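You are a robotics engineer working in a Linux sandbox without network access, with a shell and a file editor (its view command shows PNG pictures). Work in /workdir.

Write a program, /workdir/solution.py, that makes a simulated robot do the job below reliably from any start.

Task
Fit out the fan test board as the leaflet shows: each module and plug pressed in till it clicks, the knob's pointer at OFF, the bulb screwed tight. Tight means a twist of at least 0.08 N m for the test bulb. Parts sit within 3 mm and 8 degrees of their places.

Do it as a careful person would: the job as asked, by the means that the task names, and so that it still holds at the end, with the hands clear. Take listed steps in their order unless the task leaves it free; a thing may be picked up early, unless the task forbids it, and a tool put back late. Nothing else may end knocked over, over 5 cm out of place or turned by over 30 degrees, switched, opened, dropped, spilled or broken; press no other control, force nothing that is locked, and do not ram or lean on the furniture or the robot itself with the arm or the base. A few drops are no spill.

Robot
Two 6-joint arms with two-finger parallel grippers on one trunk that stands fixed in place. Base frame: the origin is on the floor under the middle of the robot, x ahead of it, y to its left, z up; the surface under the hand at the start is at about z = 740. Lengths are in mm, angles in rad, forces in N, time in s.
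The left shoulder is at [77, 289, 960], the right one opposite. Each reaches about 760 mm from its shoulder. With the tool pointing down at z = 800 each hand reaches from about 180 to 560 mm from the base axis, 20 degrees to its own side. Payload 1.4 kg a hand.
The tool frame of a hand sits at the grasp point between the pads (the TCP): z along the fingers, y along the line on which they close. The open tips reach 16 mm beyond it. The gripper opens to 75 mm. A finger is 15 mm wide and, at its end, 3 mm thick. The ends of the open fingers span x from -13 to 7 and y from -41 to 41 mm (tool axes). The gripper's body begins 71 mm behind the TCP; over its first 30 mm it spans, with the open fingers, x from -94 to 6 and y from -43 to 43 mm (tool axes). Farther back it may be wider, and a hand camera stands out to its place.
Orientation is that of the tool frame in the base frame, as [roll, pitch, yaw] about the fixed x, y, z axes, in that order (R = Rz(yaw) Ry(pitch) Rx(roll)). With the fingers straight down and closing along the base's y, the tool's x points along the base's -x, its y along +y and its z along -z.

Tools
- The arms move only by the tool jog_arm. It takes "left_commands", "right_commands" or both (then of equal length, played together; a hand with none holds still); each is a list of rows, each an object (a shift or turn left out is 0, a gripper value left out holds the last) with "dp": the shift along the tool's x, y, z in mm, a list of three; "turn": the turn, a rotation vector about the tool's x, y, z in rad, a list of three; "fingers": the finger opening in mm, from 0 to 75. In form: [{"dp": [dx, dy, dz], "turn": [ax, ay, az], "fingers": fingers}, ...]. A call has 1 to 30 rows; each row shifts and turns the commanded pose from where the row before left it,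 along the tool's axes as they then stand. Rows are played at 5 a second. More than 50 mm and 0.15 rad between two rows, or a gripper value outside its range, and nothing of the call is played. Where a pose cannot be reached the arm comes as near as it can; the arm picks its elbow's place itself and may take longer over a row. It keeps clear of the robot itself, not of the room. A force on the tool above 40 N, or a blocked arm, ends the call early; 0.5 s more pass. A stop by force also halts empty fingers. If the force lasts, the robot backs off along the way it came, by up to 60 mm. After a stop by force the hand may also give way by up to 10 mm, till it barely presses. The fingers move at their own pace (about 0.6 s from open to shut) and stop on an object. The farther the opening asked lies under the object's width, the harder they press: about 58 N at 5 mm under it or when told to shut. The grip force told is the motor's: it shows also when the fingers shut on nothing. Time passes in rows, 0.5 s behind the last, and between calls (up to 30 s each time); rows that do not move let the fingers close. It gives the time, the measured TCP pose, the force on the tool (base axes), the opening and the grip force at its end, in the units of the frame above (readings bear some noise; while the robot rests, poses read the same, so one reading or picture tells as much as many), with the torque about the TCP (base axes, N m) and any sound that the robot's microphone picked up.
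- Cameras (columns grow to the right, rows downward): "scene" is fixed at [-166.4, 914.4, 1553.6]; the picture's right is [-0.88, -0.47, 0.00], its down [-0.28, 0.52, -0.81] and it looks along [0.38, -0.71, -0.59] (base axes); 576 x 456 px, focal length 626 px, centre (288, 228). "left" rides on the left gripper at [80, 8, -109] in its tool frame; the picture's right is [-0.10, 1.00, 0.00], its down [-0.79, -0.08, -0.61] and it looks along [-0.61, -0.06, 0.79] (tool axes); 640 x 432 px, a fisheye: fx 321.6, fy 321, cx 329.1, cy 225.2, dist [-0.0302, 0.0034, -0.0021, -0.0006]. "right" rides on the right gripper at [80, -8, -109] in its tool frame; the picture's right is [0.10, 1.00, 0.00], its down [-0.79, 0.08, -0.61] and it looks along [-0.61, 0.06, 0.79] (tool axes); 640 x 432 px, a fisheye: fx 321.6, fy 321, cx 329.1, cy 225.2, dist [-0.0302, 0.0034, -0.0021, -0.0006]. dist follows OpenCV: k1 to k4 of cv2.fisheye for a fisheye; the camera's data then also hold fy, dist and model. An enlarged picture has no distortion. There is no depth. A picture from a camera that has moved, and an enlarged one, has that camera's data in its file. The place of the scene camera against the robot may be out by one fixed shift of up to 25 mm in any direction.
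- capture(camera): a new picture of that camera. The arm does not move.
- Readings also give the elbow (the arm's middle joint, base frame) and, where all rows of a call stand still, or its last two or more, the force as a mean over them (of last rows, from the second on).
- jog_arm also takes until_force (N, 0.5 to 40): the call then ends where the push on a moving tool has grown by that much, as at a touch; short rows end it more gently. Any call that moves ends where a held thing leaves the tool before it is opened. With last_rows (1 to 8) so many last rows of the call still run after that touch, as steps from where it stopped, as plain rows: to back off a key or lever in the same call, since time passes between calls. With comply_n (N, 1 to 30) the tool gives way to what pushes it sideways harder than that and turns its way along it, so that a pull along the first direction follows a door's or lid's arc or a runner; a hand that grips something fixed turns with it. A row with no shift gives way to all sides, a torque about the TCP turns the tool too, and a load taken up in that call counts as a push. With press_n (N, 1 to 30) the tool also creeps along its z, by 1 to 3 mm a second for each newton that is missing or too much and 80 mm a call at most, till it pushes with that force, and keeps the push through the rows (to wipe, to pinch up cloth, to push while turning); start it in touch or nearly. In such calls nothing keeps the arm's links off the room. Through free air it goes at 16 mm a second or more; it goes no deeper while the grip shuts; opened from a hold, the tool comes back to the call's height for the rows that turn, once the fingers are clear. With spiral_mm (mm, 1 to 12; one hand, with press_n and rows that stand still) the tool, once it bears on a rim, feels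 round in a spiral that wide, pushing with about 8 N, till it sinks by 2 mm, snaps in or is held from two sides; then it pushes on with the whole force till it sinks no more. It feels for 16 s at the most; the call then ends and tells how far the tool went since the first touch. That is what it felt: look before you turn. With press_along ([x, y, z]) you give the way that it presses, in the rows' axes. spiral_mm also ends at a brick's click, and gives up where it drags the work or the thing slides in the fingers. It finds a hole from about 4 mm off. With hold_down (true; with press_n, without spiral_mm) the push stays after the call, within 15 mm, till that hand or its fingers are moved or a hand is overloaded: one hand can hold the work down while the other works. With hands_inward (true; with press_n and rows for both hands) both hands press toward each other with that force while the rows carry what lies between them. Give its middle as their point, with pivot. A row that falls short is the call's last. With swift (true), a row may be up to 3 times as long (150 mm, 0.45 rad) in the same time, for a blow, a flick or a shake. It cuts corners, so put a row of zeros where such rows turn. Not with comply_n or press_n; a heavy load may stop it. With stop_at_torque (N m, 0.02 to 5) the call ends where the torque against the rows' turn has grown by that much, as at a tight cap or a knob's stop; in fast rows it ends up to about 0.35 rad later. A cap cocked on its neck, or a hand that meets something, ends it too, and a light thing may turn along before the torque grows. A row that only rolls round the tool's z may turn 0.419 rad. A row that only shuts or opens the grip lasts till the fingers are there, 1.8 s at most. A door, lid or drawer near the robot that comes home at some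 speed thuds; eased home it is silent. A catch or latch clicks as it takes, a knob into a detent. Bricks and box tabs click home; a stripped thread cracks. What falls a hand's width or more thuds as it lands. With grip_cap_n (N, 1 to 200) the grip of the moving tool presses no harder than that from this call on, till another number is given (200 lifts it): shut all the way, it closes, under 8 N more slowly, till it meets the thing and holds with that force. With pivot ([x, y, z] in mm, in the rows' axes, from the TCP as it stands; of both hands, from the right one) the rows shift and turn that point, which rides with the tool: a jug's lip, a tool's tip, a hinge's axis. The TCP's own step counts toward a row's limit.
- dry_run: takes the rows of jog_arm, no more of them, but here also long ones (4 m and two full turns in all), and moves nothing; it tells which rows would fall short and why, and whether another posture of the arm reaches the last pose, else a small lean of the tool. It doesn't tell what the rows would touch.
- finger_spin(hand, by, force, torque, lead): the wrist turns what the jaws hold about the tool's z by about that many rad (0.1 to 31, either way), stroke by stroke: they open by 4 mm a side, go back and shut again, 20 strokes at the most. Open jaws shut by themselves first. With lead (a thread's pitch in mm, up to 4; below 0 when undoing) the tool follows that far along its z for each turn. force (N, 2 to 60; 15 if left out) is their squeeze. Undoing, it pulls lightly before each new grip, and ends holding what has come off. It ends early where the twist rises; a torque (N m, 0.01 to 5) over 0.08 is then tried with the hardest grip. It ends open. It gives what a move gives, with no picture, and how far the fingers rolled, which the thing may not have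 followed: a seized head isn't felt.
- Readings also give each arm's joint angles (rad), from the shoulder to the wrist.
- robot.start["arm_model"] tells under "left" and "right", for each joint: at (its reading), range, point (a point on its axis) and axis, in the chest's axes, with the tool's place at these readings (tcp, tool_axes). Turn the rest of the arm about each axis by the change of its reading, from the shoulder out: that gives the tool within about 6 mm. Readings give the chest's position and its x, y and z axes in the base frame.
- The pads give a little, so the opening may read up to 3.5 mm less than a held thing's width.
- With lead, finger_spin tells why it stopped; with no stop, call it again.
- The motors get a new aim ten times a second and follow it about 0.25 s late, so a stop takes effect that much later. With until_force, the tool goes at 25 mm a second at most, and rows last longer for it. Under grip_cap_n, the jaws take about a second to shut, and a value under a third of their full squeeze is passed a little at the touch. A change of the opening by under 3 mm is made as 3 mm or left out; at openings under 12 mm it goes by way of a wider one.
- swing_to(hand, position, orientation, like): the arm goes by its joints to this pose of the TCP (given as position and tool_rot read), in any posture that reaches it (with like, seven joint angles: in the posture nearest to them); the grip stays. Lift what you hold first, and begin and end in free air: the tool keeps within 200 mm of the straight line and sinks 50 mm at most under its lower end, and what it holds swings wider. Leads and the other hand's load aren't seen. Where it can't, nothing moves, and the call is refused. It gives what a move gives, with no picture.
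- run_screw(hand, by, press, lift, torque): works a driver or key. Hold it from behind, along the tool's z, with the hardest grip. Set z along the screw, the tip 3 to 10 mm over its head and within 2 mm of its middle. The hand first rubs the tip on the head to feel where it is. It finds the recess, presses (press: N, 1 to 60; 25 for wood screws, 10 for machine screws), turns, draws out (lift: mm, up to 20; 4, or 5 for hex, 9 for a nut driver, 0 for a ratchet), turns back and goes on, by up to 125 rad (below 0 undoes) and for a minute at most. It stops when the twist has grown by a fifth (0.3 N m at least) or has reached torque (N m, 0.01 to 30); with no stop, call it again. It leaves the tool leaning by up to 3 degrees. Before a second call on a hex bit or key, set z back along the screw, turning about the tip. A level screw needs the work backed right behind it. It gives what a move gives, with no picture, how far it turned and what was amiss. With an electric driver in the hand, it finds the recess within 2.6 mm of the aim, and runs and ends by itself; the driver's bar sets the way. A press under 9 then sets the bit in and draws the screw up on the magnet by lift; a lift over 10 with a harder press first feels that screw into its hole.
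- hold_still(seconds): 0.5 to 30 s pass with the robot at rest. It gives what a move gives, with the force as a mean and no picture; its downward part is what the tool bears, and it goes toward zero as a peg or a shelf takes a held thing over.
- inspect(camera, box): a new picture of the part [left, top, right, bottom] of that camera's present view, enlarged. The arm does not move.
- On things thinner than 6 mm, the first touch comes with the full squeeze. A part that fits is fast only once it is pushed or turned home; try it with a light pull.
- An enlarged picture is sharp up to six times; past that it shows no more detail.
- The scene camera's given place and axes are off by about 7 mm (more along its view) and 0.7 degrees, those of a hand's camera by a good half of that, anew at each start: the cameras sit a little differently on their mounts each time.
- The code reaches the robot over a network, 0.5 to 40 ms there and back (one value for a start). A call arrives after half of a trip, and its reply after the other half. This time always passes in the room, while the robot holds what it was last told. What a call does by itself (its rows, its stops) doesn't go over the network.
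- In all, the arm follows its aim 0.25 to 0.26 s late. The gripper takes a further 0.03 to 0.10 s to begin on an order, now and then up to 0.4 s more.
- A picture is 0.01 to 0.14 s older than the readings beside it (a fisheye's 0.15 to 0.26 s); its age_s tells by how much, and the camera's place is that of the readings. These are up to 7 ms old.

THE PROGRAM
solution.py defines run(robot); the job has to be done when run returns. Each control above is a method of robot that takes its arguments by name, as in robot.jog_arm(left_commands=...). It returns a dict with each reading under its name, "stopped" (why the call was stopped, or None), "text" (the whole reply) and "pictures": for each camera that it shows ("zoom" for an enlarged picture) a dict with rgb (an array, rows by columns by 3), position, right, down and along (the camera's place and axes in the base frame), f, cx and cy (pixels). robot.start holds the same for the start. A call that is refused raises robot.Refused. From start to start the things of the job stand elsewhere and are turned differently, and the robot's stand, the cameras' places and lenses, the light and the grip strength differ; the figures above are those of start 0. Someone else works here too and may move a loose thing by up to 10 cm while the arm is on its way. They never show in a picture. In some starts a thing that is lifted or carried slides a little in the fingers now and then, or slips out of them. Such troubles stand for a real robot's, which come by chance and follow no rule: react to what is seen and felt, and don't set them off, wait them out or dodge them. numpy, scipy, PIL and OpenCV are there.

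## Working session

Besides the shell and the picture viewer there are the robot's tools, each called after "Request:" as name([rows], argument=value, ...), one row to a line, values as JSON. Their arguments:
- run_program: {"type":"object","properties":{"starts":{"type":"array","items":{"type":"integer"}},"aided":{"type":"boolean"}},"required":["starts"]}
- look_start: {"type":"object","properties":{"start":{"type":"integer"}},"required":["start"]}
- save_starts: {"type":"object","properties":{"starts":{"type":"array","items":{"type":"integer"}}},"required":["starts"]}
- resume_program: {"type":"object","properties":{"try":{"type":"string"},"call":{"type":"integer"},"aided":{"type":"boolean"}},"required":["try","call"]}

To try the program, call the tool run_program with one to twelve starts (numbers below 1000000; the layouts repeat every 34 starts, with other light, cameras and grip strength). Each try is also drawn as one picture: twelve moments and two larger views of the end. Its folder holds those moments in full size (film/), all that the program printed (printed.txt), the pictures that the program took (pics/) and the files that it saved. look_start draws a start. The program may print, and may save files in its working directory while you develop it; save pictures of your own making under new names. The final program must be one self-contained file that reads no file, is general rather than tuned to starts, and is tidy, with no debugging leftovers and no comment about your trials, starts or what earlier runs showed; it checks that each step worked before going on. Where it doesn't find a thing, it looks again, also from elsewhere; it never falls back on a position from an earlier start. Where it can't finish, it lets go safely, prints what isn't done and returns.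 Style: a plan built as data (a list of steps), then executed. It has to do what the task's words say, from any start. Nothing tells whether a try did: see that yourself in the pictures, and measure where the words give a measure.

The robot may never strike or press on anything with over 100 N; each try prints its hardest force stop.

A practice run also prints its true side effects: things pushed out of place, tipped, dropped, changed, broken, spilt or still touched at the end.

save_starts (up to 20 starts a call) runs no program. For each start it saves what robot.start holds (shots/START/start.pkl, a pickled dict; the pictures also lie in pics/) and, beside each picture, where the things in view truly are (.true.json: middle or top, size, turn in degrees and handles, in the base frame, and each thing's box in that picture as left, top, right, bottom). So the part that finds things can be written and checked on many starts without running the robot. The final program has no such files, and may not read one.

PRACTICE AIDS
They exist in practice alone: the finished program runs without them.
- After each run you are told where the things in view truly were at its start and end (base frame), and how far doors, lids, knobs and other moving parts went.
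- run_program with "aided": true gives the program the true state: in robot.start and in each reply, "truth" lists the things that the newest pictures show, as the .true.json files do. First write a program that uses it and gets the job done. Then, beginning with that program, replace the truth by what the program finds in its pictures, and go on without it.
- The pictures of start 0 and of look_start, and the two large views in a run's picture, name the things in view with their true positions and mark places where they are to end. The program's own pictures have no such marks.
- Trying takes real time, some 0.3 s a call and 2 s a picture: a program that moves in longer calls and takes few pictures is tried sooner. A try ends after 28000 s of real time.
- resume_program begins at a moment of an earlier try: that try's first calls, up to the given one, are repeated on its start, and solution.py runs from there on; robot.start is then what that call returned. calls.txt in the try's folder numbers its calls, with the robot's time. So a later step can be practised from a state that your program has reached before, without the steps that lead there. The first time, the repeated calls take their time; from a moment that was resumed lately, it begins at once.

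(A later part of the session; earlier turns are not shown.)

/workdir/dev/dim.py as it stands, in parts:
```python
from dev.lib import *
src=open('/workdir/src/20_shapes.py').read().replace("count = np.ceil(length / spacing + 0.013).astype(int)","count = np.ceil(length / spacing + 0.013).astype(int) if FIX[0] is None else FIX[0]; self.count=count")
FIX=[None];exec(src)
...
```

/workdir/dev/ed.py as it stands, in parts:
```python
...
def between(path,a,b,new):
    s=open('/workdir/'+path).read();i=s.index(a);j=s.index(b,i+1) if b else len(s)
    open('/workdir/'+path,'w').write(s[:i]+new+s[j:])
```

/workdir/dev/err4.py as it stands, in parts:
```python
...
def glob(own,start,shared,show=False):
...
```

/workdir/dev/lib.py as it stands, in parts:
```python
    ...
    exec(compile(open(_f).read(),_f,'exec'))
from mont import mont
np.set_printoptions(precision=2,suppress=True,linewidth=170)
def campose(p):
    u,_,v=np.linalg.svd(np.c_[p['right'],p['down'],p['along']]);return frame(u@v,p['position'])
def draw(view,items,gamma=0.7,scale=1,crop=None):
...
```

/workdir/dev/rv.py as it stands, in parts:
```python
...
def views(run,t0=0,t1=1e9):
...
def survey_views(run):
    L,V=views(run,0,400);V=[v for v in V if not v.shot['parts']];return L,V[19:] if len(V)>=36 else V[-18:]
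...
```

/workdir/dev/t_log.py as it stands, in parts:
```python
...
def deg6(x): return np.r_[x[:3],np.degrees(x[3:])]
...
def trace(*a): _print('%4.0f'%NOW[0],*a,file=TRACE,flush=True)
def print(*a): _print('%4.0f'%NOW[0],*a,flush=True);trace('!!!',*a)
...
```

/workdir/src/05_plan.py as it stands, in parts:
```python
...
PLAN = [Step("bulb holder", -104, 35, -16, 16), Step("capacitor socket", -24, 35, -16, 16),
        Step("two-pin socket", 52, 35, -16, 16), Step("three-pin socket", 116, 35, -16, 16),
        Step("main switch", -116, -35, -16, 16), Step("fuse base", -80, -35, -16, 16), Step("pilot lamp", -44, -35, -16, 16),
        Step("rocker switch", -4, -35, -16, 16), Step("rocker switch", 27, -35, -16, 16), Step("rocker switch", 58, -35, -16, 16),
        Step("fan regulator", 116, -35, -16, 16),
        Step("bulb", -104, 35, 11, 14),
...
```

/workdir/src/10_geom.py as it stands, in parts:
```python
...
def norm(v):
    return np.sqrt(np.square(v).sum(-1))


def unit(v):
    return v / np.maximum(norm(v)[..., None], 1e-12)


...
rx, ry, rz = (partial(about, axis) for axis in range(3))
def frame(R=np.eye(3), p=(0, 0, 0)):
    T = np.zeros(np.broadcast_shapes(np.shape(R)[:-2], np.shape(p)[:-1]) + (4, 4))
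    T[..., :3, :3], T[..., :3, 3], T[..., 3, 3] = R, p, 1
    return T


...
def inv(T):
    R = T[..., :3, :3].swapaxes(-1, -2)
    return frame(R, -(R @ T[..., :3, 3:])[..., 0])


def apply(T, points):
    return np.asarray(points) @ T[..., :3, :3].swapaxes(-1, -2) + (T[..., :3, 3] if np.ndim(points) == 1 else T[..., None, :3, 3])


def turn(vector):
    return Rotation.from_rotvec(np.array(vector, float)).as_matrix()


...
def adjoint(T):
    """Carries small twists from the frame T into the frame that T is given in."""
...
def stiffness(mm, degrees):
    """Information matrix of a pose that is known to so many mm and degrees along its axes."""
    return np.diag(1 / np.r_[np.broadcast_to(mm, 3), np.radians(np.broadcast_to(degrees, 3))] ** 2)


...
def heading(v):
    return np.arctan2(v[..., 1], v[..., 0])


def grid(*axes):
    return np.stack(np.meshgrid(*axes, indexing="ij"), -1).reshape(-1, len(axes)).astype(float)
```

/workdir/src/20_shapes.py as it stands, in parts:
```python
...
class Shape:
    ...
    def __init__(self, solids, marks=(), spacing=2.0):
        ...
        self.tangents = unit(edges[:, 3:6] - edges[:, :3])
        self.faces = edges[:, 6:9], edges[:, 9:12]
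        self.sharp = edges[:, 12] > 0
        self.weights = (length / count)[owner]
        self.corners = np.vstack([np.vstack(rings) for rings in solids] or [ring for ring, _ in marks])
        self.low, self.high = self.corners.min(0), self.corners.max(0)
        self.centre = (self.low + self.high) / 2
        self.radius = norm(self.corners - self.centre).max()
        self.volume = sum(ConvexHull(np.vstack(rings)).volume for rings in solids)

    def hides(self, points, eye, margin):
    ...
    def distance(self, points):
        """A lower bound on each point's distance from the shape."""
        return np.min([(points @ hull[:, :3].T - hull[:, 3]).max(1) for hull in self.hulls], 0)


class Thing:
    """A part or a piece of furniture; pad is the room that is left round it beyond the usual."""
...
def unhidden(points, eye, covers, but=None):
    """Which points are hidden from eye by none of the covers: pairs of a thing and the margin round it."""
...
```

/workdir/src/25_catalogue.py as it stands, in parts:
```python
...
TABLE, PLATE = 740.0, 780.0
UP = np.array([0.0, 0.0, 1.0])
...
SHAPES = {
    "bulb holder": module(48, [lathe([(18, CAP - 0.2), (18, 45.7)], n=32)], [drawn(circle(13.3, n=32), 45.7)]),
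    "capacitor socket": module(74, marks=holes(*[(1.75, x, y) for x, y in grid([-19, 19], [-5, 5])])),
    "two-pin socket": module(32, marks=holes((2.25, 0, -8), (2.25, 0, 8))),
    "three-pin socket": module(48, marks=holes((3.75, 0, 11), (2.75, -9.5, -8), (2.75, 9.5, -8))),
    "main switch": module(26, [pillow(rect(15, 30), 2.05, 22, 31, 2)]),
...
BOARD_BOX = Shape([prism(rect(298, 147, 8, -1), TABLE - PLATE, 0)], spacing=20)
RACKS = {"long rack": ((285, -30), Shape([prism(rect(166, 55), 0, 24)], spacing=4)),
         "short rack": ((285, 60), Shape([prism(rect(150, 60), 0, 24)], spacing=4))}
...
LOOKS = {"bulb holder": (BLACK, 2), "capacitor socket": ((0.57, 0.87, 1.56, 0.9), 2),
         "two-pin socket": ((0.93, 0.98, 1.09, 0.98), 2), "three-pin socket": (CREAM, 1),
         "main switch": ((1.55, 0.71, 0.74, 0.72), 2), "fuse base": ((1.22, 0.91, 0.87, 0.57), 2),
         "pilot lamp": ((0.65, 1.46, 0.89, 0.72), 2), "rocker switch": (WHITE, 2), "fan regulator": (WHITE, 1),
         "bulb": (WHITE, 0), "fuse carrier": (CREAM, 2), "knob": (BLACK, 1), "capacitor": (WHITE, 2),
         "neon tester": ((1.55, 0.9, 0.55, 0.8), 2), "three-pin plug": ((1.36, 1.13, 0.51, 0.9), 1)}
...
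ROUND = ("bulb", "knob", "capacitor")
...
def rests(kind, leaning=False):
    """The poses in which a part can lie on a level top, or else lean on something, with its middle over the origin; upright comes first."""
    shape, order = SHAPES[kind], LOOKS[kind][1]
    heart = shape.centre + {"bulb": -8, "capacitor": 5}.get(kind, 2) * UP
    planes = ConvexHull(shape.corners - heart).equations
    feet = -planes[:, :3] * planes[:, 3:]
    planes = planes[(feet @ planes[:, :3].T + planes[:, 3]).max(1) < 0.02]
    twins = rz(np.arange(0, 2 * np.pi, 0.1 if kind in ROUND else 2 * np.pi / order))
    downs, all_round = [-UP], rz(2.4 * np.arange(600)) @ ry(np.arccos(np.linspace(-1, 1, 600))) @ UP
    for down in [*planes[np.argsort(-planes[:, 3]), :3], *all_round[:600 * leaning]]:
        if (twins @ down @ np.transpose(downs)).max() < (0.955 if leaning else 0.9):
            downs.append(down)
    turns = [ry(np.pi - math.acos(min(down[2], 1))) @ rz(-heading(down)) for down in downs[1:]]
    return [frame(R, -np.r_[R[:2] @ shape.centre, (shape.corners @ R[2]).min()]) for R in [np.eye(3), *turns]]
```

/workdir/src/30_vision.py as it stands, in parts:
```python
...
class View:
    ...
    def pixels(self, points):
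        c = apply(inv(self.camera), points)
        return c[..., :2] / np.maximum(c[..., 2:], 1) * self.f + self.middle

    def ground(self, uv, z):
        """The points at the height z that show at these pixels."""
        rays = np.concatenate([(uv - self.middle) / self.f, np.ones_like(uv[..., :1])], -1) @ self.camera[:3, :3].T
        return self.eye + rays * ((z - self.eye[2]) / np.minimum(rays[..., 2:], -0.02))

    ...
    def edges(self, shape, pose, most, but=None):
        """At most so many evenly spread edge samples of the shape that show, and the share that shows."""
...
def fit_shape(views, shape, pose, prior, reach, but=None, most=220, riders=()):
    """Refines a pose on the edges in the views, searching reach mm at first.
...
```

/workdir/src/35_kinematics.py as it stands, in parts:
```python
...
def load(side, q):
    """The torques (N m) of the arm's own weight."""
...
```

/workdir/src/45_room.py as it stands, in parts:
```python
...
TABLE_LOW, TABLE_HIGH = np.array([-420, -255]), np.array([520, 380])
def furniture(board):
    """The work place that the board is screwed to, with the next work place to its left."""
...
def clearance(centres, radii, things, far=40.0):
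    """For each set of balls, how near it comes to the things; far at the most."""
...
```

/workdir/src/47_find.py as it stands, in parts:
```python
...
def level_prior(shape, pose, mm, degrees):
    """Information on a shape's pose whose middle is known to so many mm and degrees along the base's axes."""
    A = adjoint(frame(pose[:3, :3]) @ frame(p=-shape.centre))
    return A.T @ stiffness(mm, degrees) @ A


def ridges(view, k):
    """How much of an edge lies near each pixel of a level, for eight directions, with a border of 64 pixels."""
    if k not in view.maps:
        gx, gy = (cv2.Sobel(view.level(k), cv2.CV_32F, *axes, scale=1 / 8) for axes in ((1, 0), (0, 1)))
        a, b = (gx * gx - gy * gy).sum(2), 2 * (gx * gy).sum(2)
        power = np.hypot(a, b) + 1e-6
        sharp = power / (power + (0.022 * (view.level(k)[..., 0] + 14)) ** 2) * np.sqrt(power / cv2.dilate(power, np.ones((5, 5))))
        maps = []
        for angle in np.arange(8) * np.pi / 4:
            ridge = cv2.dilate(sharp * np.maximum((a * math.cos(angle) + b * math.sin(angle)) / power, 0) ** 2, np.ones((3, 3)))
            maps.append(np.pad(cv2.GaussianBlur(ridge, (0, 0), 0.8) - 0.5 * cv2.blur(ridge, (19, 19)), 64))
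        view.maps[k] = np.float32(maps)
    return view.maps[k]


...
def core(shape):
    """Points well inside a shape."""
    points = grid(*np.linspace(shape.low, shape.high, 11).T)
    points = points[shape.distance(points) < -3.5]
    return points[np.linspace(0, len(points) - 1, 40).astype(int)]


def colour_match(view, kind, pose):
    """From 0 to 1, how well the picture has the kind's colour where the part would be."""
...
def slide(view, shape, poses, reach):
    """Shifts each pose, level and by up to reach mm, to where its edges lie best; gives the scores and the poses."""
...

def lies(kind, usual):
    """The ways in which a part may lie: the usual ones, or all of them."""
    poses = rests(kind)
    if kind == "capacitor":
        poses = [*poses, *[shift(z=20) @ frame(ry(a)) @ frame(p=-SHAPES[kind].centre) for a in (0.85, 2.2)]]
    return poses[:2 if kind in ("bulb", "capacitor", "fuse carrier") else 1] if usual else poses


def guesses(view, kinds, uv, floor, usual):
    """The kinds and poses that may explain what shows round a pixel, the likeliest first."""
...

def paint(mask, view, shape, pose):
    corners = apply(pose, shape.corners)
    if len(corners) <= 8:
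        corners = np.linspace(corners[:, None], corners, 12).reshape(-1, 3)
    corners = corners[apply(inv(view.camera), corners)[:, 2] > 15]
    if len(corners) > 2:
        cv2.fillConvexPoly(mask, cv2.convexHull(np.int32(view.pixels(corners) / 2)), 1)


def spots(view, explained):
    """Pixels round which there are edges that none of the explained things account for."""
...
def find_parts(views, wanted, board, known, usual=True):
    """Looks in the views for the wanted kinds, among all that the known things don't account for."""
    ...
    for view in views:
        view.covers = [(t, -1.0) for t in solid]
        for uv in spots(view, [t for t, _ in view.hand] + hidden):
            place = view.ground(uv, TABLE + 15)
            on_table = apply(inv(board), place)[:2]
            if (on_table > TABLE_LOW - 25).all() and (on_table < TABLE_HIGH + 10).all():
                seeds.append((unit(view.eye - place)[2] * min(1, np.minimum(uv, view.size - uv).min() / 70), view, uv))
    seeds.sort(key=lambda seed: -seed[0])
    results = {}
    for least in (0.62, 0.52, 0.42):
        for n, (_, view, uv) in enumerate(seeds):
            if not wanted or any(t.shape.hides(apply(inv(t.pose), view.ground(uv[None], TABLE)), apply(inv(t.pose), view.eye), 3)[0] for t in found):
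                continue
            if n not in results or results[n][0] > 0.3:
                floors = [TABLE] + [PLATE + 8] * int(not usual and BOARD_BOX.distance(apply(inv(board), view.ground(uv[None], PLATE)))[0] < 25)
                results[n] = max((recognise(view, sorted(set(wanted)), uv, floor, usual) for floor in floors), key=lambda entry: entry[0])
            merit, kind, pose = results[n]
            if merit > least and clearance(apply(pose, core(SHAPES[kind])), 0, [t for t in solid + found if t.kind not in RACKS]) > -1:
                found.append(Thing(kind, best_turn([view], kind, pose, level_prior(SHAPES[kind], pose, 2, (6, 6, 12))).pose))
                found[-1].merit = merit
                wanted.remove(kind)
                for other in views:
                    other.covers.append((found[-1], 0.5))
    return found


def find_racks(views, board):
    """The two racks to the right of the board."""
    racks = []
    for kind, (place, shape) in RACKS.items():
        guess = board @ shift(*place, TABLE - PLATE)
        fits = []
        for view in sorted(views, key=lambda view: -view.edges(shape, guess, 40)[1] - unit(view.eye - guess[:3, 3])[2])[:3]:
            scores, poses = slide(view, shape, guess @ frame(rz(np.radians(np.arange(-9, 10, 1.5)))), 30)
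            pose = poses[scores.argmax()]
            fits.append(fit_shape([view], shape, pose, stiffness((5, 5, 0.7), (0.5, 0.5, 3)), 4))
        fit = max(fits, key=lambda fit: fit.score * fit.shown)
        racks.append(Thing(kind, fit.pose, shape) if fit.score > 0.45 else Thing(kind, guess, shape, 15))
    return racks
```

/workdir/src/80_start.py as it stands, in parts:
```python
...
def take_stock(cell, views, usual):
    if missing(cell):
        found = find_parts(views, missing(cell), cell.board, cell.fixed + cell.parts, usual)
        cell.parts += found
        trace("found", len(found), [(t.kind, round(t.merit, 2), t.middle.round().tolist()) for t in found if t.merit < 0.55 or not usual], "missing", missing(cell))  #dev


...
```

```bash
cd /workdir && cat > dev/d6.py <<'E'
from dev.rv import *
run=sys.argv[1];kind=sys.argv[2]
L,V=survey_views(run);b,R,F,E,W=pickle.load(open(f'runs/{run}/found.pkl','rb'))
known=furniture(b)+[Thing(n,p,RACKS[n][1]) for n,p in R]+[Thing(n,p) for n,p in F]
solid=[t for t in known if t.kind not in ("table","wall","beam")];hidden=[t for t in solid if t.kind not in RACKS and t.kind!='board']
shape=SHAPES[kind];n=0
def ranks(view,uv,poses):
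    out=[]
    for rest in poses:
        place=view.ground(uv,TABLE+apply(rest,shape.centre)[2])*[1,1,0]+TABLE*UP
        s,p=slide(view,shape,frame(rz(np.arange(26)*np.pi/13),place)@rest,.8*shape.radius+3);pose=p[s.argmax()]
        out.append((s.max()*(.25+colour_match(view,kind,pose)),pose))
    return sorted(out,key=lambda g:-g[0])
t0=time.time()
for iv,view in enumerate(V):
    view.covers=[(t,-1.) for t in solid]
    for uv in spots(view,[t for t,_ in view.hand]+hidden):
        place=view.ground(uv,TABLE+15);ot=apply(inv(b),place)[:2]
        if not((ot>TABLE_LOW-25).all() and (ot<TABLE_HIGH+10).all()): continue
        n+=1;r=ranks(view,uv,rests(kind)[::3])
        if r[0][0]<.17: continue
        t=time.time();g=ranks(view,uv,rests(kind,True));t1=time.time();fits=[]
        for k,(rank,pose) in enumerate(g[:10]):
            fit=fit_shape([view],shape,pose,level_prior(shape,pose,(5,5,8),12),4.5,most=120)
            fits.append((fit.score*(.35+.65*colour_match(view,kind,fit.pose))*min(1,fit.shown+.35),k,fit))
        m,k,fit=max(fits,key=lambda f:f[0])
        print(iv,place.round(),'r%.2f g%.2f m%.2f k%d'%(r[0][0],g[0][0],m,k),apply(fit.pose,shape.centre).round(),fit.pose[:3,2],'%.1f %.1f'%(t1-t,time.time()-t1))
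print(n,time.time()-t0)
E
python3 -m dev.d6 028_start2 "three-pin plug"
```

```text
1 [ 363. -194.  755.] r0.20 g0.22 m0.42 k0 [ 369. -203.  764.] [0.36 0.72 0.6 ] 0.3 0.1
3 [ 501. -226.  755.] r0.28 g0.29 m0.31 k2 [ 484. -209.  766.] [ 0.71 -0.03  0.71] 0.3 0.1
3 [ 503. -201.  755.] r0.29 g0.29 m0.31 k4 [ 488. -212.  758.] [0.21 0.98 0.03] 0.3 0.1
3 [ 435. -172.  755.] r0.27 g0.30 m0.36 k0 [ 444. -162.  762.] [ 0.2  -0.07  0.98] 0.3 0.1
3 [ 402. -211.  755.] r0.19 g0.21 m0.23 k2 [ 441. -207.  761.] [-0.15  0.99 -0.04] 0.2 0.1
4 [ 404. -344.  755.] r0.23 g0.24 m0.33 k4 [ 382. -340.  759.] [ 1.   -0.06 -0.08] 0.2 0.1
4 [ 347. -360.  755.] r0.18 g0.23 m0.26 k2 [ 354. -341.  760.] [ 1.   -0.03 -0.03] 0.2 0.1
4 [ 403. -303.  755.] r0.22 g0.22 m0.23 k4 [ 383. -292.  763.] [0.09 0.6  0.79] 0.3 0.1
4 [ 430. -284.  755.] r0.19 g0.20 m0.29 k4 [ 450. -275.  763.] [-0.98  0.16 -0.11] 0.3 0.1
4 [ 371. -302.  755.] r0.22 g0.22 m0.25 k7 [ 383. -313.  761.] [ 1.   -0.02 -0.07] 0.2 0.1
4 [ 498. -230.  755.] r0.21 g0.28 m0.29 k4 [ 484. -211.  765.] [ 0.23  0.97 -0.05] 0.2 0.1
4 [ 404. -259.  755.] r0.20 g0.20 m0.23 k5 [ 385. -241.  763.] [0.07 0.56 0.83] 0.2 0.1
4 [ 483. -227.  755.] r0.26 g0.28 m0.39 k6 [ 482. -209.  753.] [-0.03 -0.02  1.  ] 0.2 0.1
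4 [ 373. -261.  755.] r0.25 g0.25 m0.25 k7 [ 365. -277.  758.] [-0.96  0.03  0.26] 0.2 0.1
4 [ 497. -194.  755.] r0.26 g0.27 m0.34 k1 [ 481. -209.  754.] [ 0.01 -0.02  1.  ] 0.3 0.1
4 [ 403. -210.  755.] r0.26 g0.30 m0.34 k7 [ 380. -208.  764.] [0.03 1.   0.01] 0.3 0.1
4 [ 351. -212.  755.] r0.27 g0.31 m0.36 k6 [ 379. -208.  762.] [0.04 1.   0.01] 0.3 0.1
4 [ 354. -192.  755.] r0.26 g0.30 m0.38 k5 [ 367. -207.  754.] [ 0.02  1.   -0.01] 0.2 0.1
4 [ 464. -144.  755.] r0.36 g0.46 m0.63 k0 [ 444. -167.  762.] [-0.25  0.42  0.87] 0.2 0.1
5 [ 376. -303.  755.] r0.17 g0.21 m0.27 k2 [ 384. -284.  759.] [-0.33  0.59  0.74] 0.2 0.1
5 [ 346. -299.  755.] r0.18 g0.21 m0.25 k3 [ 362. -308.  757.] [-0.97  0.02 -0.26] 0.2 0.1
5 [ 379. -262.  755.] r0.21 g0.23 m0.22 k3 [ 368. -241.  767.] [-0.96  0.02 -0.29] 0.2 0.1
5 [ 347. -255.  755.] r0.20 g0.22 m0.25 k6 [ 363. -252.  763.] [-0.97  0.1  -0.23] 0.2 0.1
5 [ 405. -212.  755.] r0.27 g0.27 m0.32 k7 [ 383. -210.  761.] [ 0.94 -0.01  0.35] 0.2 0.1
5 [ 351. -197.  755.] r0.24 g0.30 m0.34 k3 [ 372. -209.  751.] [ 0.03  1.   -0.  ] 0.2 0.1
6 [ 354. -357.  755.] r0.27 g0.27 m0.29 k6 [ 365. -343.  760.] [-0.   -1.   -0.08] 0.2 0.1
6 [ 381. -254.  755.] r0.21 g0.22 m0.23 k6 [ 381. -254.  762.] [ 0.84 -0.13  0.53] 0.2 0.1
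7 [ 470. -341.  755.] r0.20 g0.20 m0.31 k0 [ 461. -323.  772.] [-0.17 -0.98 -0.06] 0.2 0.1
7 [ 446. -337.  755.] r0.22 g0.22 m0.31 k0 [ 460. -324.  769.] [-0.03 -0.12  0.99] 0.3 0.1
7 [ 360. -358.  755.] r0.26 g0.28 m0.37 k0 [ 382. -340.  761.] [0.12 0.25 0.96] 0.2 0.1
7 [ 495. -223.  755.] r0.19 g0.22 m0.30 k9 [ 479. -242.  758.] [-0.21 -0.52  0.83] 0.2 0.2
7 [ 482. -210.  755.] r0.20 g0.24 m0.30 k9 [ 480. -239.  755.] [-0.22 -0.83  0.52] 0.2 0.1
7 [ 437. -225.  755.] r0.22 g0.22 m0.25 k2 [ 458. -247.  757.] [-0.95  0.29 -0.11] 0.2 0.1
8 [ 473. -338.  755.] r0.19 g0.22 m0.32 k1 [ 470. -325.  764.] [-0.17 -0.98  0.07] 0.2 0.1
8 [ 442. -331.  755.] r0.18 g0.23 m0.36 k2 [ 471. -321.  765.] [-0.14 -0.99  0.05] 0.2 0.1
9 [ 471. -153.  755.] r0.17 g0.19 m0.25 k9 [ 439. -158.  769.] [-0.44  0.07  0.89] 0.2 0.1
10 [ 480. -235.  755.] r0.17 g0.20 m0.28 k2 [ 484. -222.  761.] [0.03 0.91 0.41] 0.2 0.1
10 [ 377. -195.  755.] r0.19 g0.21 m0.44 k2 [ 389. -198.  765.] [0.06 0.41 0.91] 0.2 0.1
10 [ 463. -218.  755.] r0.23 g0.26 m0.29 k0 [ 484. -208.  758.] [-0.27  0.68  0.68] 0.2 0.1
10 [ 402. -193.  755.] r0.18 g0.20 m0.44 k1 [ 389. -198.  765.] [0.1  0.4  0.91] 0.2 0.1
10 [ 458. -181.  755.] r0.28 g0.44 m0.52 k2 [ 445. -169.  757.] [-0.3   0.42  0.86] 0.2 0.1
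10 [ 497. -192.  755.] r0.24 g0.25 m0.29 k2 [ 482. -202.  760.] [0.02 0.39 0.92] 0.3 0.1
10 [ 455. -153.  755.] r0.37 g0.47 m0.51 k3 [ 441. -171.  752.] [-0.01  0.45  0.89] 0.3 0.1
17 [497. 366. 755.] r0.27 g0.28 m0.32 k3 [497. 401. 758.] [-0.23 -0.85  0.48] 0.2 0.1
323 21.134239435195923
```

```bash
cd /workdir && cat > dev/d7.py <<'E'
from dev.rv import *
L,V=views('028_start5',1053,1064)
ims=[]
for v in V:
    m=v.shot;k=[i for i,(n,p) in enumerate(m['parts']) if n=='fuse carrier'][0];pose=m['parts'][k][1];shape=SHAPES['fuse carrier']
    f1=fit_shape([v],shape,pose,level_prior(shape,pose,(5,5,1.2),(3,3,8)),7)
    f2=fit_shape([v],shape,pose,level_prior(shape,pose,(5,5,1.2),(.4,.4,8)),7)
    print(m['time'],pose[2,:3],f1.score,f1.pose[2,:],f2.score,f2.pose[2,:])
    ims+= [draw(v,[(shape,f.pose)],crop=500,scale=2) for f in (f1,f2)]
cv2.imwrite('tmp/a.png',np.vstack([np.hstack(ims[:2]),np.hstack(ims[2:4])]))
E
python3 -m dev.d7
```

```text
1054.6 [ 0.87 -0.    0.49] 0.5533619001134097 [  0.93  -0.02   0.37 743.19] 0.50909182391275 [  0.87   0.     0.48 742.48]
1062.8 [ 0.96 -0.01  0.27] 0.6726555148432356 [  0.97  -0.03   0.22 791.08] 0.6139277872571135 [  0.96  -0.01   0.27 791.07]
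```

View /workdir/tmp/a.png

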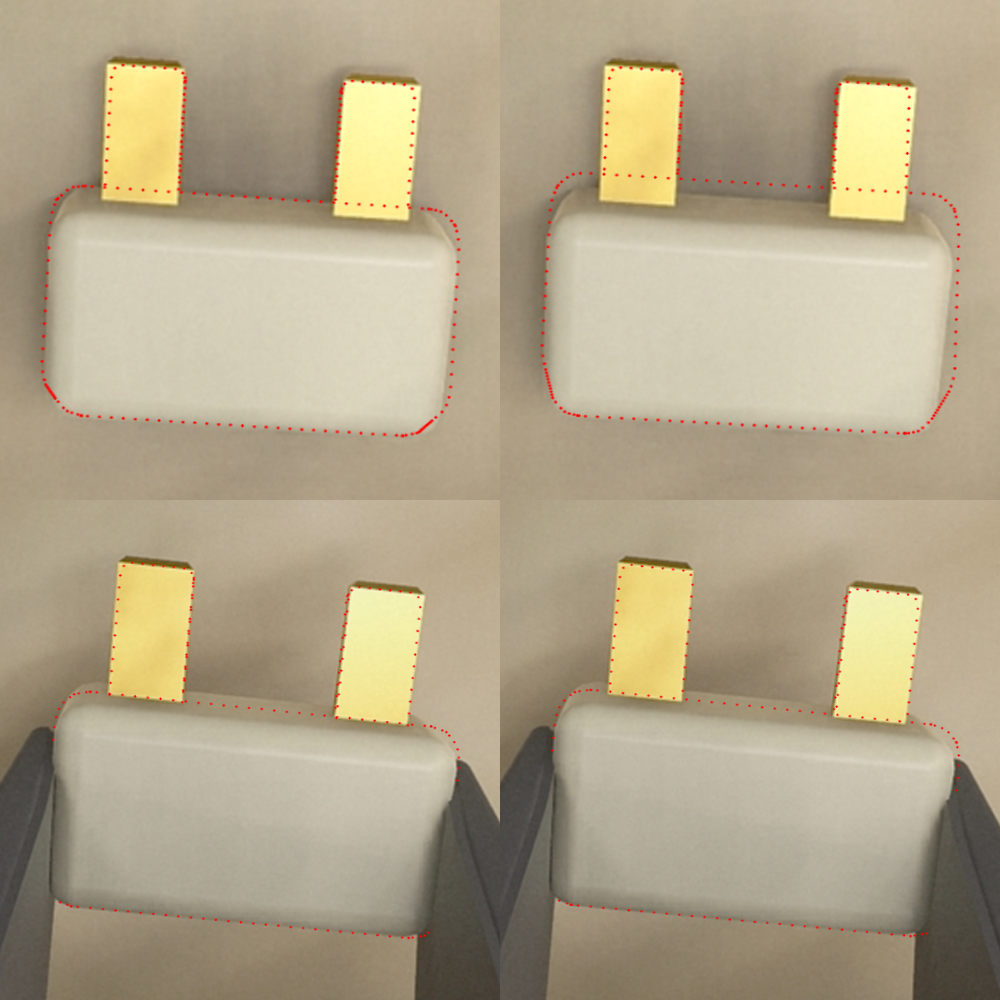

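```bash
cd /workdir && python3 - <<'E'
from dev.ed import *
sub('src/20_shapes.py','''        self.volume = sum(ConvexHull(np.vstack(rings)).volume for rings in solids)
''','''        volumes = np.array([ConvexHull(np.vstack(rings)).volume for rings in solids])
        self.volume = volumes.sum()
        self.heart = sum(volume / self.volume * np.vstack(rings).mean(0) for volume, rings in zip(volumes, solids))
''')
sub('src/25_catalogue.py','''    heart = shape.centre + {"bulb": -8, "capacitor": 5}.get(kind, 2) * UP
    planes = ConvexHull(shape.corners - heart).equations
''','''    planes = ConvexHull(shape.corners - shape.heart).equations
''')
E
cat > dev/d5.py <<'E'
from dev.rv import *
for k,s in SHAPES.items():
    out=[]
    for r in rests(k):
        c=apply(r,s.corners);h=apply(r,s.heart);f=c[c[:,2]<.25][:,:2]
        try: m=-(ConvexHull(f-h[:2]).equations[:,2]).max()
        except Exception: m=0
        out.append('%d/%d:%d'%(np.degrees(np.arccos(r[2,2])),np.degrees(heading(r[2,:2])),np.degrees(np.arctan2(m,h[2]))))
    print(k,s.heart.round(),' '.join(out))
E
python3 -m dev.d5
python3 - <<'E'
import pickle,glob,numpy as np
from collections import defaultdict
D=defaultdict(list)
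for f in glob.glob('/workdir/tmp/found*.pkl'):
    for n,p in pickle.load(open(f,'rb'))[2]: D[n].append(int(np.degrees(np.arccos(min(1,p[2,2])))))
for n in D: print(n,sorted(D[n]))
E
```

```text
bulb holder [-0.  0. 19.] 0/0:44 90/-90:8 90/180:7 180/0:34 45/90:0 126/39:0 126/140:0
capacitor socket [-0.  0. 13.] 0/0:55 180/0:57 82/90:16 82/0:10
two-pin socket [ 0.  0. 13.] 0/0:44 180/0:48 82/0:18 45/0:0 82/-90:15
three-pin socket [ 0.  0. 13.] 0/0:55 180/0:57 82/90:15 82/-90:15 82/0:15 82/180:15
main switch [-0. -0. 15.] 0/0:33 82/0:12 180/0:18 150/180:7 82/-90:10
fuse base [ 0.  0. 13.] 0/0:41 180/0:47 82/0:18 45/0:2 82/-90:15
pilot lamp [-0. -0. 14.] 0/0:35 82/0:18 154/180:12 166/-90:9 82/-90:14
rocker switch [-0. -0. 15.] 0/0:33 82/0:12 180/0:18 150/180:7 82/-90:10
fan regulator [-0.  0. 13.] 0/0:55 82/-90:15 82/90:15 151/90:18 151/-90:18 153/0:15 153/180:15 82/180:14 82/0:14 180/0:4
bulb [-0. -0. 47.] 0/0:6 77/84:5 180/0:6 137/-95:3
fuse carrier [-0.  0. 23.] 0/0:1 90/180:35 180/0:29 90/90:17
knob [-0. -0. 10.] 0/0:51 180/0:51 88/-82:7
capacitor [-0.  0. 39.] 0/0:0 90/-163:5 180/180:38
neon tester [-0. -0. 27.] 0/0:2 90/180:31 149/0:9 180/0:11 90/-90:21
three-pin plug [-0.  1. 27.] 0/0:13 175/-90:34 90/-148:30 90/-31:30 90/-90:21 90/90:27 90/135:1 90/45:1 59/45:1 59/135:1
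three-pin socket [0, 0, 1, 1, 2, 2, 2, 2, 2, 3, 3, 5, 5, 5]
two-pin socket [0, 0, 0, 0, 0, 1, 1, 2, 2, 3, 3, 3, 4, 5]
rocker switch [0, 0, 0, 0, 0, 1, 1, 1, 1, 1, 2, 3, 4, 4, 4, 5, 5, 5, 5, 5, 5, 5, 5, 5, 6, 6, 6, 7, 7, 7, 8, 8, 8, 8, 9, 9, 10, 10, 10, 10, 11, 12]
fan regulator [0, 0, 0, 0, 0, 0, 0, 1, 1, 2, 2, 3, 3, 4]
capacitor socket [0, 0, 0, 0, 0, 0, 1, 3, 3, 3, 4, 5, 7, 9]
main switch [0, 0, 0, 0, 1, 1, 1, 1, 2, 3, 3, 3, 3, 5]
neon tester [0, 0, 0, 0, 0, 0, 0, 0, 1, 1, 1, 1, 4, 6]
pilot lamp [0, 0, 0, 0, 3, 4, 4, 4, 4, 5, 5, 5, 6, 8]
capacitor [3, 6, 84, 86, 87, 87, 87, 88, 88, 88, 88, 89, 89, 89, 89, 89, 89, 89, 89, 89, 89, 89, 90, 90, 90, 90, 90, 91]
fuse base [0, 0, 0, 0, 0, 0, 1, 2, 2, 2, 2, 3, 3, 3]
bulb holder [0, 0, 0, 0, 0, 0, 0, 0, 0, 0, 0, 0, 1, 1]
three-pin plug [0, 0, 0, 0, 1, 1, 1, 1, 1, 1, 2, 2, 9]
fuse carrier [4, 86, 88, 89, 89, 89, 89, 89, 90, 90, 90, 91, 92, 97]
bulb [0, 0, 0, 0, 0, 0, 0, 0, 1, 1, 2, 3, 74, 75]
knob [0, 0, 0, 0, 0, 0, 0, 0, 0, 0, 0, 0, 0, 1]
```

```bash
cd /workdir && python3 - <<'E'
from dev.ed import *
between('src/25_catalogue.py','@cache\ndef rests(kind',None,'''def likenesses(kind):
    """The turns about its axis that leave a part's outer form the same."""
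    return rz(np.arange(0, 2 * np.pi, 0.1 if kind in ROUND else 2 * np.pi / LOOKS[kind][1]))


def stood(shape, R, place=(0, 0, 0)):
    """The pose of a shape that is turned by R and stands with its middle over a place."""
    return frame(R, place - np.r_[R[:2] @ shape.centre, (shape.corners @ R[2]).min()])


@cache
def rests(kind, leaning=False):
    """The poses in which a part can lie on a level top, or else lean on something; upright comes first."""
    shape, downs = SHAPES[kind], [-UP]
    planes = ConvexHull(shape.corners - shape.heart).equations
    planes = planes[np.argsort(-planes[:, 3])]
    tipped = [(planes[:, :3] @ R @ (shape.corners - shape.heart).T).max(1) for R in turn(0.12 * unit(grid(*[[-1, 0, 1]] * 3)))]
    all_round = rz(2.4 * np.arange(600)) @ ry(np.arccos(np.linspace(-1, 1, 600))) @ UP
    for down in [*planes[np.min(tipped, 0) + planes[:, 3] > -0.02, :3], *all_round[:600 * leaning]]:
        if (likenesses(kind) @ down @ np.transpose(downs)).max() < (0.955 if leaning else 0.9):
            downs.append(down)
    return [stood(shape, R) for R in [np.eye(3)] + [ry(np.pi - math.acos(min(down[2], 1))) @ rz(-heading(down)) for down in downs[1:]]]


''')
E
python3 -m dev.d5
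```

```text
bulb holder [-0.  0. 19.] 0/0:44 90/-90:8 90/180:7 180/0:34
capacitor socket [-0.  0. 13.] 0/0:55 180/0:57 82/90:16 82/0:10
two-pin socket [ 0.  0. 13.] 0/0:44 180/0:48 82/180:18 82/-90:15
three-pin socket [ 0.  0. 13.] 0/0:55 180/0:57 82/90:15 82/-90:15 82/180:15 82/0:15
main switch [-0. -0. 15.] 0/0:33 82/180:12 180/0:18 150/0:7 82/-90:10
fuse base [ 0.  0. 13.] 0/0:41 180/0:47 82/180:18 82/-90:15
pilot lamp [-0. -0. 14.] 0/0:35 82/0:18 154/180:12 166/90:9 82/-90:14
rocker switch [-0. -0. 15.] 0/0:33 82/180:12 180/0:18 150/0:7 82/-90:10
fan regulator [-0.  0. 13.] 0/0:55 82/-90:15 82/90:15 151/90:18 151/-90:18 153/0:15 153/180:15 82/180:14 82/0:14 180/0:4
bulb [-0. -0. 47.] 0/0:6 77/84:5 180/0:6 137/-28:3
fuse carrier [-0.  0. 23.] 0/0:1 90/180:35 180/0:29 90/90:17
knob [-0. -0. 10.] 0/0:51 180/0:51 88/-82:7
capacitor [-0.  0. 39.] 0/0:0 90/-163:5 180/180:38
neon tester [-0. -0. 27.] 0/0:2 90/0:31 149/0:9 180/0:11 90/-90:21
three-pin plug [-0.  1. 27.] 0/0:13 175/-90:34 90/-148:30 90/-31:30 90/-90:21 90/90:27
```

```bash
cd /workdir && python3 - <<'E'
from dev.ed import *
between('src/47_find.py','def lies(kind, usual):','def paint(','''def guesses(view, kind, lies, uv, floor):
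    """For each way in which a part may lie, how well it explains what shows round a pixel, the kind and the pose."""
    found, shape = [], SHAPES[kind]
    for rest in lies:
        upright = abs(rest[2, 2]) > 0.99
        count = 1 if upright and not LOOKS[kind][1] else 26 // (LOOKS[kind][1] if upright else 1)
        place = view.ground(uv, floor + apply(rest, shape.centre)[2]) * [1, 1, 0] + floor * UP
        scores, poses = slide(view, shape, frame(rz(np.arange(count) * np.pi / 13), place) @ rest, 0.8 * shape.radius + 3)
        pose = poses[scores.argmax()]
        found.append((scores.max() * (0.25 + colour_match(view, kind, pose)), kind, pose))
    return found


def credit(view, kind, fit):
    """From 0 to 1, how far a fit is to be believed."""
    return fit.score * (0.35 + 0.65 * colour_match(view, kind, fit.pose)) * min(1, fit.shown + 0.35) * (SHAPES[kind].radius / 30) ** 0.15


def recognise(view, kinds, uv, floor=TABLE, usual=True):
    """The credit, kind and pose of the part that shows round a pixel, lying in a usual way or in any."""
    ranked, best = [], (0, None, None)
    for kind in kinds:
        found = guesses(view, kind, rests(kind)[:1 + (kind in ("bulb", "capacitor", "fuse carrier")) if usual else None], uv, floor)
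        if not usual and max(guess[0] for guess in found) > 0.24:
            found = guesses(view, kind, rests(kind, True), uv, floor)
        ranked += found
    ranked.sort(key=lambda guess: -guess[0])
    for rank, kind, pose in ranked[:4 if usual else 9]:
        if rank > max(0.2 if usual else 0.27, 0.62 * ranked[0][0]):
            prior = lying_prior(kind, pose, (5, 5, 1.5 if usual else 8), (4, 4, 12) if usual else 12)
            fit = fit_shape([view], SHAPES[kind], pose, prior, 4.5, most=120)
            best = max(best, (credit(view, kind, fit), kind, fit.pose), key=lambda entry: entry[0])
    return best


def best_turn(views, kind, pose, prior, but=None):
    """The best fit among the turns of a part about its own axis that look nearly alike."""
    count = {"knob": 12, "capacitor": 6, "bulb": 1}.get(kind, 2 if LOOKS[kind][1] == 1 else 1)
    turns = frame(rz(np.arange(count) * 2 * np.pi / max(LOOKS[kind][1], 1) / count))
    return max((fit_shape(views, SHAPES[kind], pose @ T, adjoint(T).T @ prior @ adjoint(T), 2.5, but=but) for T in turns),
               key=lambda fit: fit.score)


def best_lie(view, kind, pose, reach, but=None):
    """The fit of a part that lies about at pose: flat on the table, unless it clearly doesn't."""
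    shape, options = SHAPES[kind], [(pose, (4, 4, 3), (4, 4, 10), 0)]
    for rest in rests(kind):
        up = max(likenesses(kind) @ rest[2, :3] @ pose[:3, :3].T, key=lambda up: up[2])
        if up[2] > 0.82:
            R = turn(unit(np.cross(up, UP)) * math.acos(min(up[2], 1))) @ pose[:3, :3]
            place = view.ground(view.pixels(apply(pose, shape.centre)), TABLE + apply(rest, shape.centre)[2])
            options.append((stood(shape, R, [*place[:2], TABLE]), (5, 5, 1.2), (0.6, 0.6, 10), 0.04))
    fits = [fit_shape([view], shape, start, lying_prior(kind, start, mm, degrees), reach, but=but) for start, mm, degrees, _ in options]
    fit, (_, mm, degrees, _) = max(zip(fits, options), key=lambda pair: pair[0].score + pair[1][3])
    return best_turn([view], kind, fit.pose, lying_prior(kind, fit.pose, mm, degrees), but)


def second_look(views, first, kind, fit):
    """The credit and the pose of a part, fitted in the view first, in the views that show it best from another side."""
    shape, best = SHAPES[kind], (0, fit.pose)
    middle = apply(fit.pose, shape.centre)
    ray = unit(middle - first.eye)
    worth = [view.edges(shape, fit.pose, 40)[1] * min(norm(np.cross(ray, unit(middle - view.eye))), 0.25) for view in views]
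    prior = np.linalg.inv(np.linalg.inv(fit.information + stiffness(8, 8)) + np.linalg.inv(level_prior(shape, fit.pose, 1.5, 1.5)))
    for k in np.argsort(worth)[::-1][:min(2, np.sum(np.array(worth) > 0.12))]:
        for depth in (-7, 0, 7):
            again = fit_shape([views[k]], shape, frame(p=depth * ray) @ fit.pose, prior, 4, most=120)
            best = max(best, (credit(views[k], kind, again), again.pose), key=lambda entry: entry[0])
    return best


''')
sub('src/47_find.py','''def ridges(view, k):''','''def lying_prior(kind, pose, mm, degrees):
    """The same for a part, which may also have rolled if it is round."""
    return np.linalg.inv(np.linalg.inv(level_prior(SHAPES[kind], pose, mm, degrees)) + np.diag([0] * 5 + [0.03 * (kind in ROUND)]))


def ridges(view, k):''')
between('src/47_find.py','    results = {}\n','def find_racks','''    results = {}
    for least in (0.62, 0.52, 0.42):
        for n, (_, view, uv) in enumerate(seeds):
            if not wanted or not unhidden(view.ground(uv[None], TABLE), view.eye, [(t, 3) for t in found])[0]:
                continue
            if n not in results or results[n][0] > least and results[n][1] not in wanted:
                floors = [TABLE] + [PLATE + 8] * int(not usual and BOARD_BOX.distance(apply(inv(board), view.ground(uv[None], PLATE)))[0] < 25)
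                results[n] = max((recognise(view, sorted(set(wanted)), uv, floor, usual) for floor in floors), key=lambda entry: entry[0])
            merit, kind, pose = results[n]
            if merit > least and clearance(apply(pose, core(SHAPES[kind])), 0, [t for t in solid + found if t.kind not in RACKS]) > -3:
                fit = best_lie(view, kind, pose, 3)
                support, pose = second_look(views, view, kind, fit) if merit < 0.62 or not usual else (0, None)
                trace("  seen", kind, "%.2f %.2f %.2f" % (merit, credit(view, kind, fit), support), apply(fit.pose, SHAPES[kind].centre).round(), fit.pose[2, 2].round(2)) if pose is not None else 0  #dev
                if merit > 0.62 or merit + (support or merit - 0.1) > 0.94:
                    found.append(Thing(kind, pose if support > 0.45 and not lies_flat(kind, fit.pose) else fit.pose))
                    wanted.remove(kind)
                    for other in views:
                        other.covers.append((found[-1], 0.5))
    return found


''')
E
```

```text
(no output)
```

```bash
cd /workdir && python3 - <<'E'
from dev.ed import *
sub('src/47_find.py','''"""The credit, kind and pose of the part that shows round''','''"""The credit, kind and fit of the part that shows round''')
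sub('src/47_find.py','(credit(view, kind, fit), kind, fit.pose), key','(credit(view, kind, fit), kind, fit), key')
between('src/47_find.py','def second_look','def paint(','''def second_look(views, first, kind, fit):
    """The credit and the pose of a part, fitted in the view first, in the views that show it best from another side."""
    shape, again = SHAPES[kind], []
    middle = apply(fit.pose, shape.centre)
    ray = unit(middle - first.eye)
    worth = np.array([view.edges(shape, fit.pose, 40)[1] * min(norm(np.cross(ray, unit(middle - view.eye))), 0.25) for view in views])
    prior = np.linalg.inv(np.linalg.inv(fit.information + stiffness(8, 8)) + np.linalg.inv(level_prior(shape, fit.pose, 1.5, 1.5)))
    for k in np.argsort(-worth)[:min(2, (worth > 0.12).sum())]:
        fits = [fit_shape([views[k]], shape, frame(p=depth * ray) @ fit.pose, prior, 4, most=120) for depth in (-7, 0, 7)]
        again += [(credit(views[k], kind, other), other.pose) for other in fits]
    return max(again, key=lambda entry: entry[0], default=(credit(first, kind, fit) - 0.1, fit.pose))


''')
between('src/47_find.py','            merit, kind, pose = results[n]','def find_racks','''            merit, kind, fit = results[n]
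            if merit > least and clearance(apply(fit.pose, core(SHAPES[kind])), 0, [t for t in solid + found if t.kind not in RACKS]) > -3:
                support, pose = (merit, fit.pose) if usual and merit > 0.62 else second_look(views, view, kind, fit)
                fit = best_lie(view, kind, pose, 3)
                trace("  seen", kind, "%.2f %.2f %.2f" % (merit, credit(view, kind, fit), support), apply(fit.pose, SHAPES[kind].centre).round(), fit.pose[2, 2].round(2)) if support != merit else 0  #dev
                if credit(view, kind, fit) + support > 0.94:
                    found.append(Thing(kind, fit.pose))
                    wanted.remove(kind)
                    for other in views:
                        other.covers.append((found[-1], 0.5))
    return found


''')
sub('src/80_start.py','''[(t.kind, round(t.merit, 2), t.middle.round().tolist()) for t in found if t.merit < 0.55 or not usual]''','''[(t.kind, t.middle.round().tolist()) for t in found if not usual]''')
sub('dev/lib.py',"from mont import mont","from mont import mont\ntrace=print\ndef deg6(x): return np.r_[x[:3],np.degrees(x[3:])]")
E
cat > dev/d8.py <<'E'
"""detection on logged runs; with F also false-positive test"""
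from dev.rv import *
ALL=[s.kind for s in PLAN]
FP='F' in sys.argv
for run in [a for a in sys.argv[1:] if a!='F']:
    L,V=survey_views(run);b=L['board'];t=time.time();known=furniture(b)+find_racks(V,b);F=[]
    for usual in (True,False):
        w=list((Counter(ALL)-Counter(t.kind for t in F)).elements())
        if w: F+=find_parts(V,w,b,known+F,usual)
    print(run,len(F),'%.0fs'%(time.time()-t),[(f.kind,int(np.degrees(np.arccos(min(1,f.pose[2,2])))),round(apply(f.pose,f.shape.corners)[:,2].min()-TABLE,1)) for f in F if f.pose[2,2]<.9998 or abs(apply(f.pose,f.shape.corners)[:,2].min()-TABLE)>2.5])
    if FP:
        for k in ('three-pin plug','knob','fuse carrier','capacitor','rocker switch'):
            t=time.time();G=find_parts(V,[k],b,known+F,False);print('   FP',k,len(G),'%.0fs'%(time.time()-t))
E
python3 -m dev.d8 028_start{0,2,5,9,12,14}
```

```text
  seen knob 0.61 0.62 0.58 [385. -48. 750.] 1.0
  seen capacitor 0.59 0.62 0.72 [568.  31. 752.] 0.0
028_start0 18 4s [('two-pin socket', 3, np.float64(-2.0)), ('three-pin socket', 5, np.float64(-2.6)), ('capacitor socket', 7, np.float64(-3.2)), ('fuse carrier', 89, np.float64(-1.6)), ('pilot lamp', 8, np.float64(-3.5)), ('capacitor', 6, np.float64(-0.2)), ('capacitor', 89, np.float64(-0.3))]
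  seen capacitor 0.57 0.63 0.59 [ 411. -369.  754.] 0.0
  seen three-pin plug 0.63 0.63 0.53 [ 445. -167.  762.] 0.87
028_start2 18 6s [('capacitor', 89, np.float64(1.0)), ('neon tester', 1, np.float64(-3.5)), ('two-pin socket', 4, np.float64(-1.3)), ('rocker switch', 8, np.float64(-3.6)), ('rocker switch', 10, np.float64(-3.9)), ('fuse carrier', 89, np.float64(-0.4)), ('rocker switch', 13, np.float64(-4.4)), ('bulb', 0, np.float64(4.6)), ('capacitor', 89, np.float64(2.0)), ('three-pin plug', 29, np.float64(-0.3))]
  seen knob 0.58 0.59 0.48 [ 254. -332.  748.] 1.0
028_start5 18 3s [('two-pin socket', 3, np.float64(-0.9)), ('capacitor', 89, np.float64(-0.4)), ('three-pin socket', 5, np.float64(-3.0)), ('pilot lamp', 6, np.float64(-2.4)), ('fuse carrier', 90, np.float64(-1.8)), ('capacitor', 89, np.float64(0.0)), ('bulb', 77, np.float64(1.1))]
  seen capacitor 0.59 0.60 0.56 [ 495. -261.  753.] 0.01
028_start9 18 3s [('pilot lamp', 4, np.float64(-0.8)), ('fuse base', 3, np.float64(-3.0)), ('fuse carrier', 90, np.float64(-1.2)), ('rocker switch', 8, np.float64(-4.6)), ('rocker switch', 13, np.float64(-4.5)), ('capacitor', 89, np.float64(1.2)), ('capacitor', 89, np.float64(0.8))]
028_start12 18 3s [('fuse carrier', 89, np.float64(-0.5)), ('capacitor socket', 2, np.float64(-1.9)), ('three-pin socket', 1, np.float64(-5.1)), ('rocker switch', 4, np.float64(-3.4)), ('bulb holder', 1, np.float64(-8.7)), ('capacitor', 89, np.float64(0.9)), ('capacitor', 90, np.float64(0.5))]
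  seen capacitor 0.54 0.57 0.55 [ 582. -299.  754.] 0.0
  seen knob 0.61 0.60 0.61 [ 444. -228.  749.] 1.0
028_start14 18 4s [('two-pin socket', 5, np.float64(-4.3)), ('rocker switch', 5, np.float64(-0.5)), ('capacitor socket', 5, np.float64(-5.2)), ('neon tester', 3, np.float64(-6.7)), ('pilot lamp', 5, np.float64(-3.9)), ('capacitor', 89, np.float64(0.4)), ('rocker switch', 12, np.float64(-7.0)), ('fuse carrier', 89, np.float64(-1.7)), ('capacitor', 89, np.float64(1.5))]
```

```bash
cd /workdir && cat > dev/d9.py <<'E'
from dev.rv import *
import dev.lib as B
_bl=B.best_lie
def bl(view,kind,pose,reach,but=None):
    shape=SHAPES[kind];f=_bl(view,kind,pose,reach,but)
    if abs(f.pose[2,2])>.8 and (f.pose[2,2]<.9995 or abs(apply(f.pose,shape.corners)[:,2].min()-TABLE)>2.5):
        R=rz(heading(pose[:3,0]));pl=view.ground(view.pixels(apply(pose,shape.centre)),TABLE+shape.centre[2]);fl=stood(shape,R,[*pl[:2],TABLE])
        g=fit_shape([view],shape,fl,lying_prior(kind,fl,(5,5,1.2),(.6,.6,10)),3);h=fit_shape([view],shape,fl,lying_prior(kind,fl,(5,5,5),(.6,.6,10)),3)
        print('   ',kind,'free %.2f tilt %d z %.1f | flat %.2f z %.1f | flat z-free %.2f z %.1f'%(f.score,np.degrees(np.arccos(min(1,f.pose[2,2]))),apply(f.pose,shape.centre)[2]-TABLE-shape.centre[2],g.score,g.pose[2,3]-TABLE,h.score,h.pose[2,3]-TABLE),(pl-b[:3,3]).round())
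        IM.append(np.vstack([draw(view,[(shape,x.pose)],crop=240,scale=3) for x in (f,g)]))
    return f
B.best_lie=bl;IM=[]
ALL=[s.kind for s in PLAN]
for run in sys.argv[1:]:
    L,V=survey_views(run);b=L['board'];known=furniture(b)+find_racks(V,b);print(run);find_parts(V,ALL,b,known,True)
cv2.imwrite('tmp/a.png',np.vstack([np.hstack(IM[:6]),np.hstack(IM[6:12])]))
E
python3 -m dev.d9 028_start{2,12,14} | grep -v seen
```

```text
028_start2
    neon tester free 0.92 tilt 1 z -3.5 | flat 0.84 z -0.9 | flat z-free 0.85 z -3.6 [-146. -382.  -19.]
    two-pin socket free 0.91 tilt 4 z -0.2 | flat 0.85 z -0.3 | flat z-free 0.85 z -0.9 [-160. -115.  -27.]
    rocker switch free 0.82 tilt 8 z -1.2 | flat 0.73 z -0.7 | flat z-free 0.73 z -2.1 [-156.   22.  -25.]
    rocker switch free 0.76 tilt 10 z -1.6 | flat 0.67 z -0.5 | flat z-free 0.67 z -1.7 [-125. -245.  -25.]
    rocker switch free 0.78 tilt 13 z -2.3 | flat 0.65 z 0.2 | flat z-free 0.65 z 0.8 [100. -70. -25.]
    bulb free 0.97 tilt 0 z 4.6 | flat 0.88 z 2.1 | flat z-free 0.97 z 4.4 [  33. -316.   -4.]
028_start12
    capacitor socket free 0.94 tilt 2 z -1.1 | flat 0.62 z -1.6 | flat z-free 0.62 z -3.0 [-52. 187. -27.]
    three-pin socket free 0.91 tilt 1 z -4.6 | flat 0.87 z -2.4 | flat z-free 0.90 z -4.5 [-45. 273. -27.]
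    rocker switch free 0.77 tilt 4 z -2.0 | flat 0.75 z -0.5 | flat z-free 0.75 z -1.6 [-113. -127.  -25.]
    bulb holder free 0.77 tilt 1 z -8.1 | flat 0.63 z -4.1 | flat z-free 0.73 z -7.6 [ 65. 241. -17.]
028_start14
    two-pin socket free 0.94 tilt 5 z -3.1 | flat 0.80 z -1.3 | flat z-free 0.82 z -3.7 [-217.   -1.  -27.]
    rocker switch free 0.83 tilt 5 z 0.4 | flat 0.79 z -0.1 | flat z-free 0.79 z -0.3 [-129.  -89.  -25.]
    capacitor socket free 0.95 tilt 5 z -2.3 | flat 0.83 z -0.5 | flat z-free 0.83 z -1.1 [-115.  212.  -27.]
    neon tester free 0.92 tilt 3 z -6.5 | flat 0.72 z -1.7 | flat z-free 0.84 z -8.3 [-218.  -62.  -19.]
    pilot lamp free 0.95 tilt 5 z -2.1 | flat 0.87 z -0.6 | flat z-free 0.87 z -1.9 [ -40. -433.  -24.]
    rocker switch free 0.81 tilt 12 z -3.7 | flat 0.62 z 0.0 | flat z-free 0.62 z 0.0 [ 93. 115. -25.]
```

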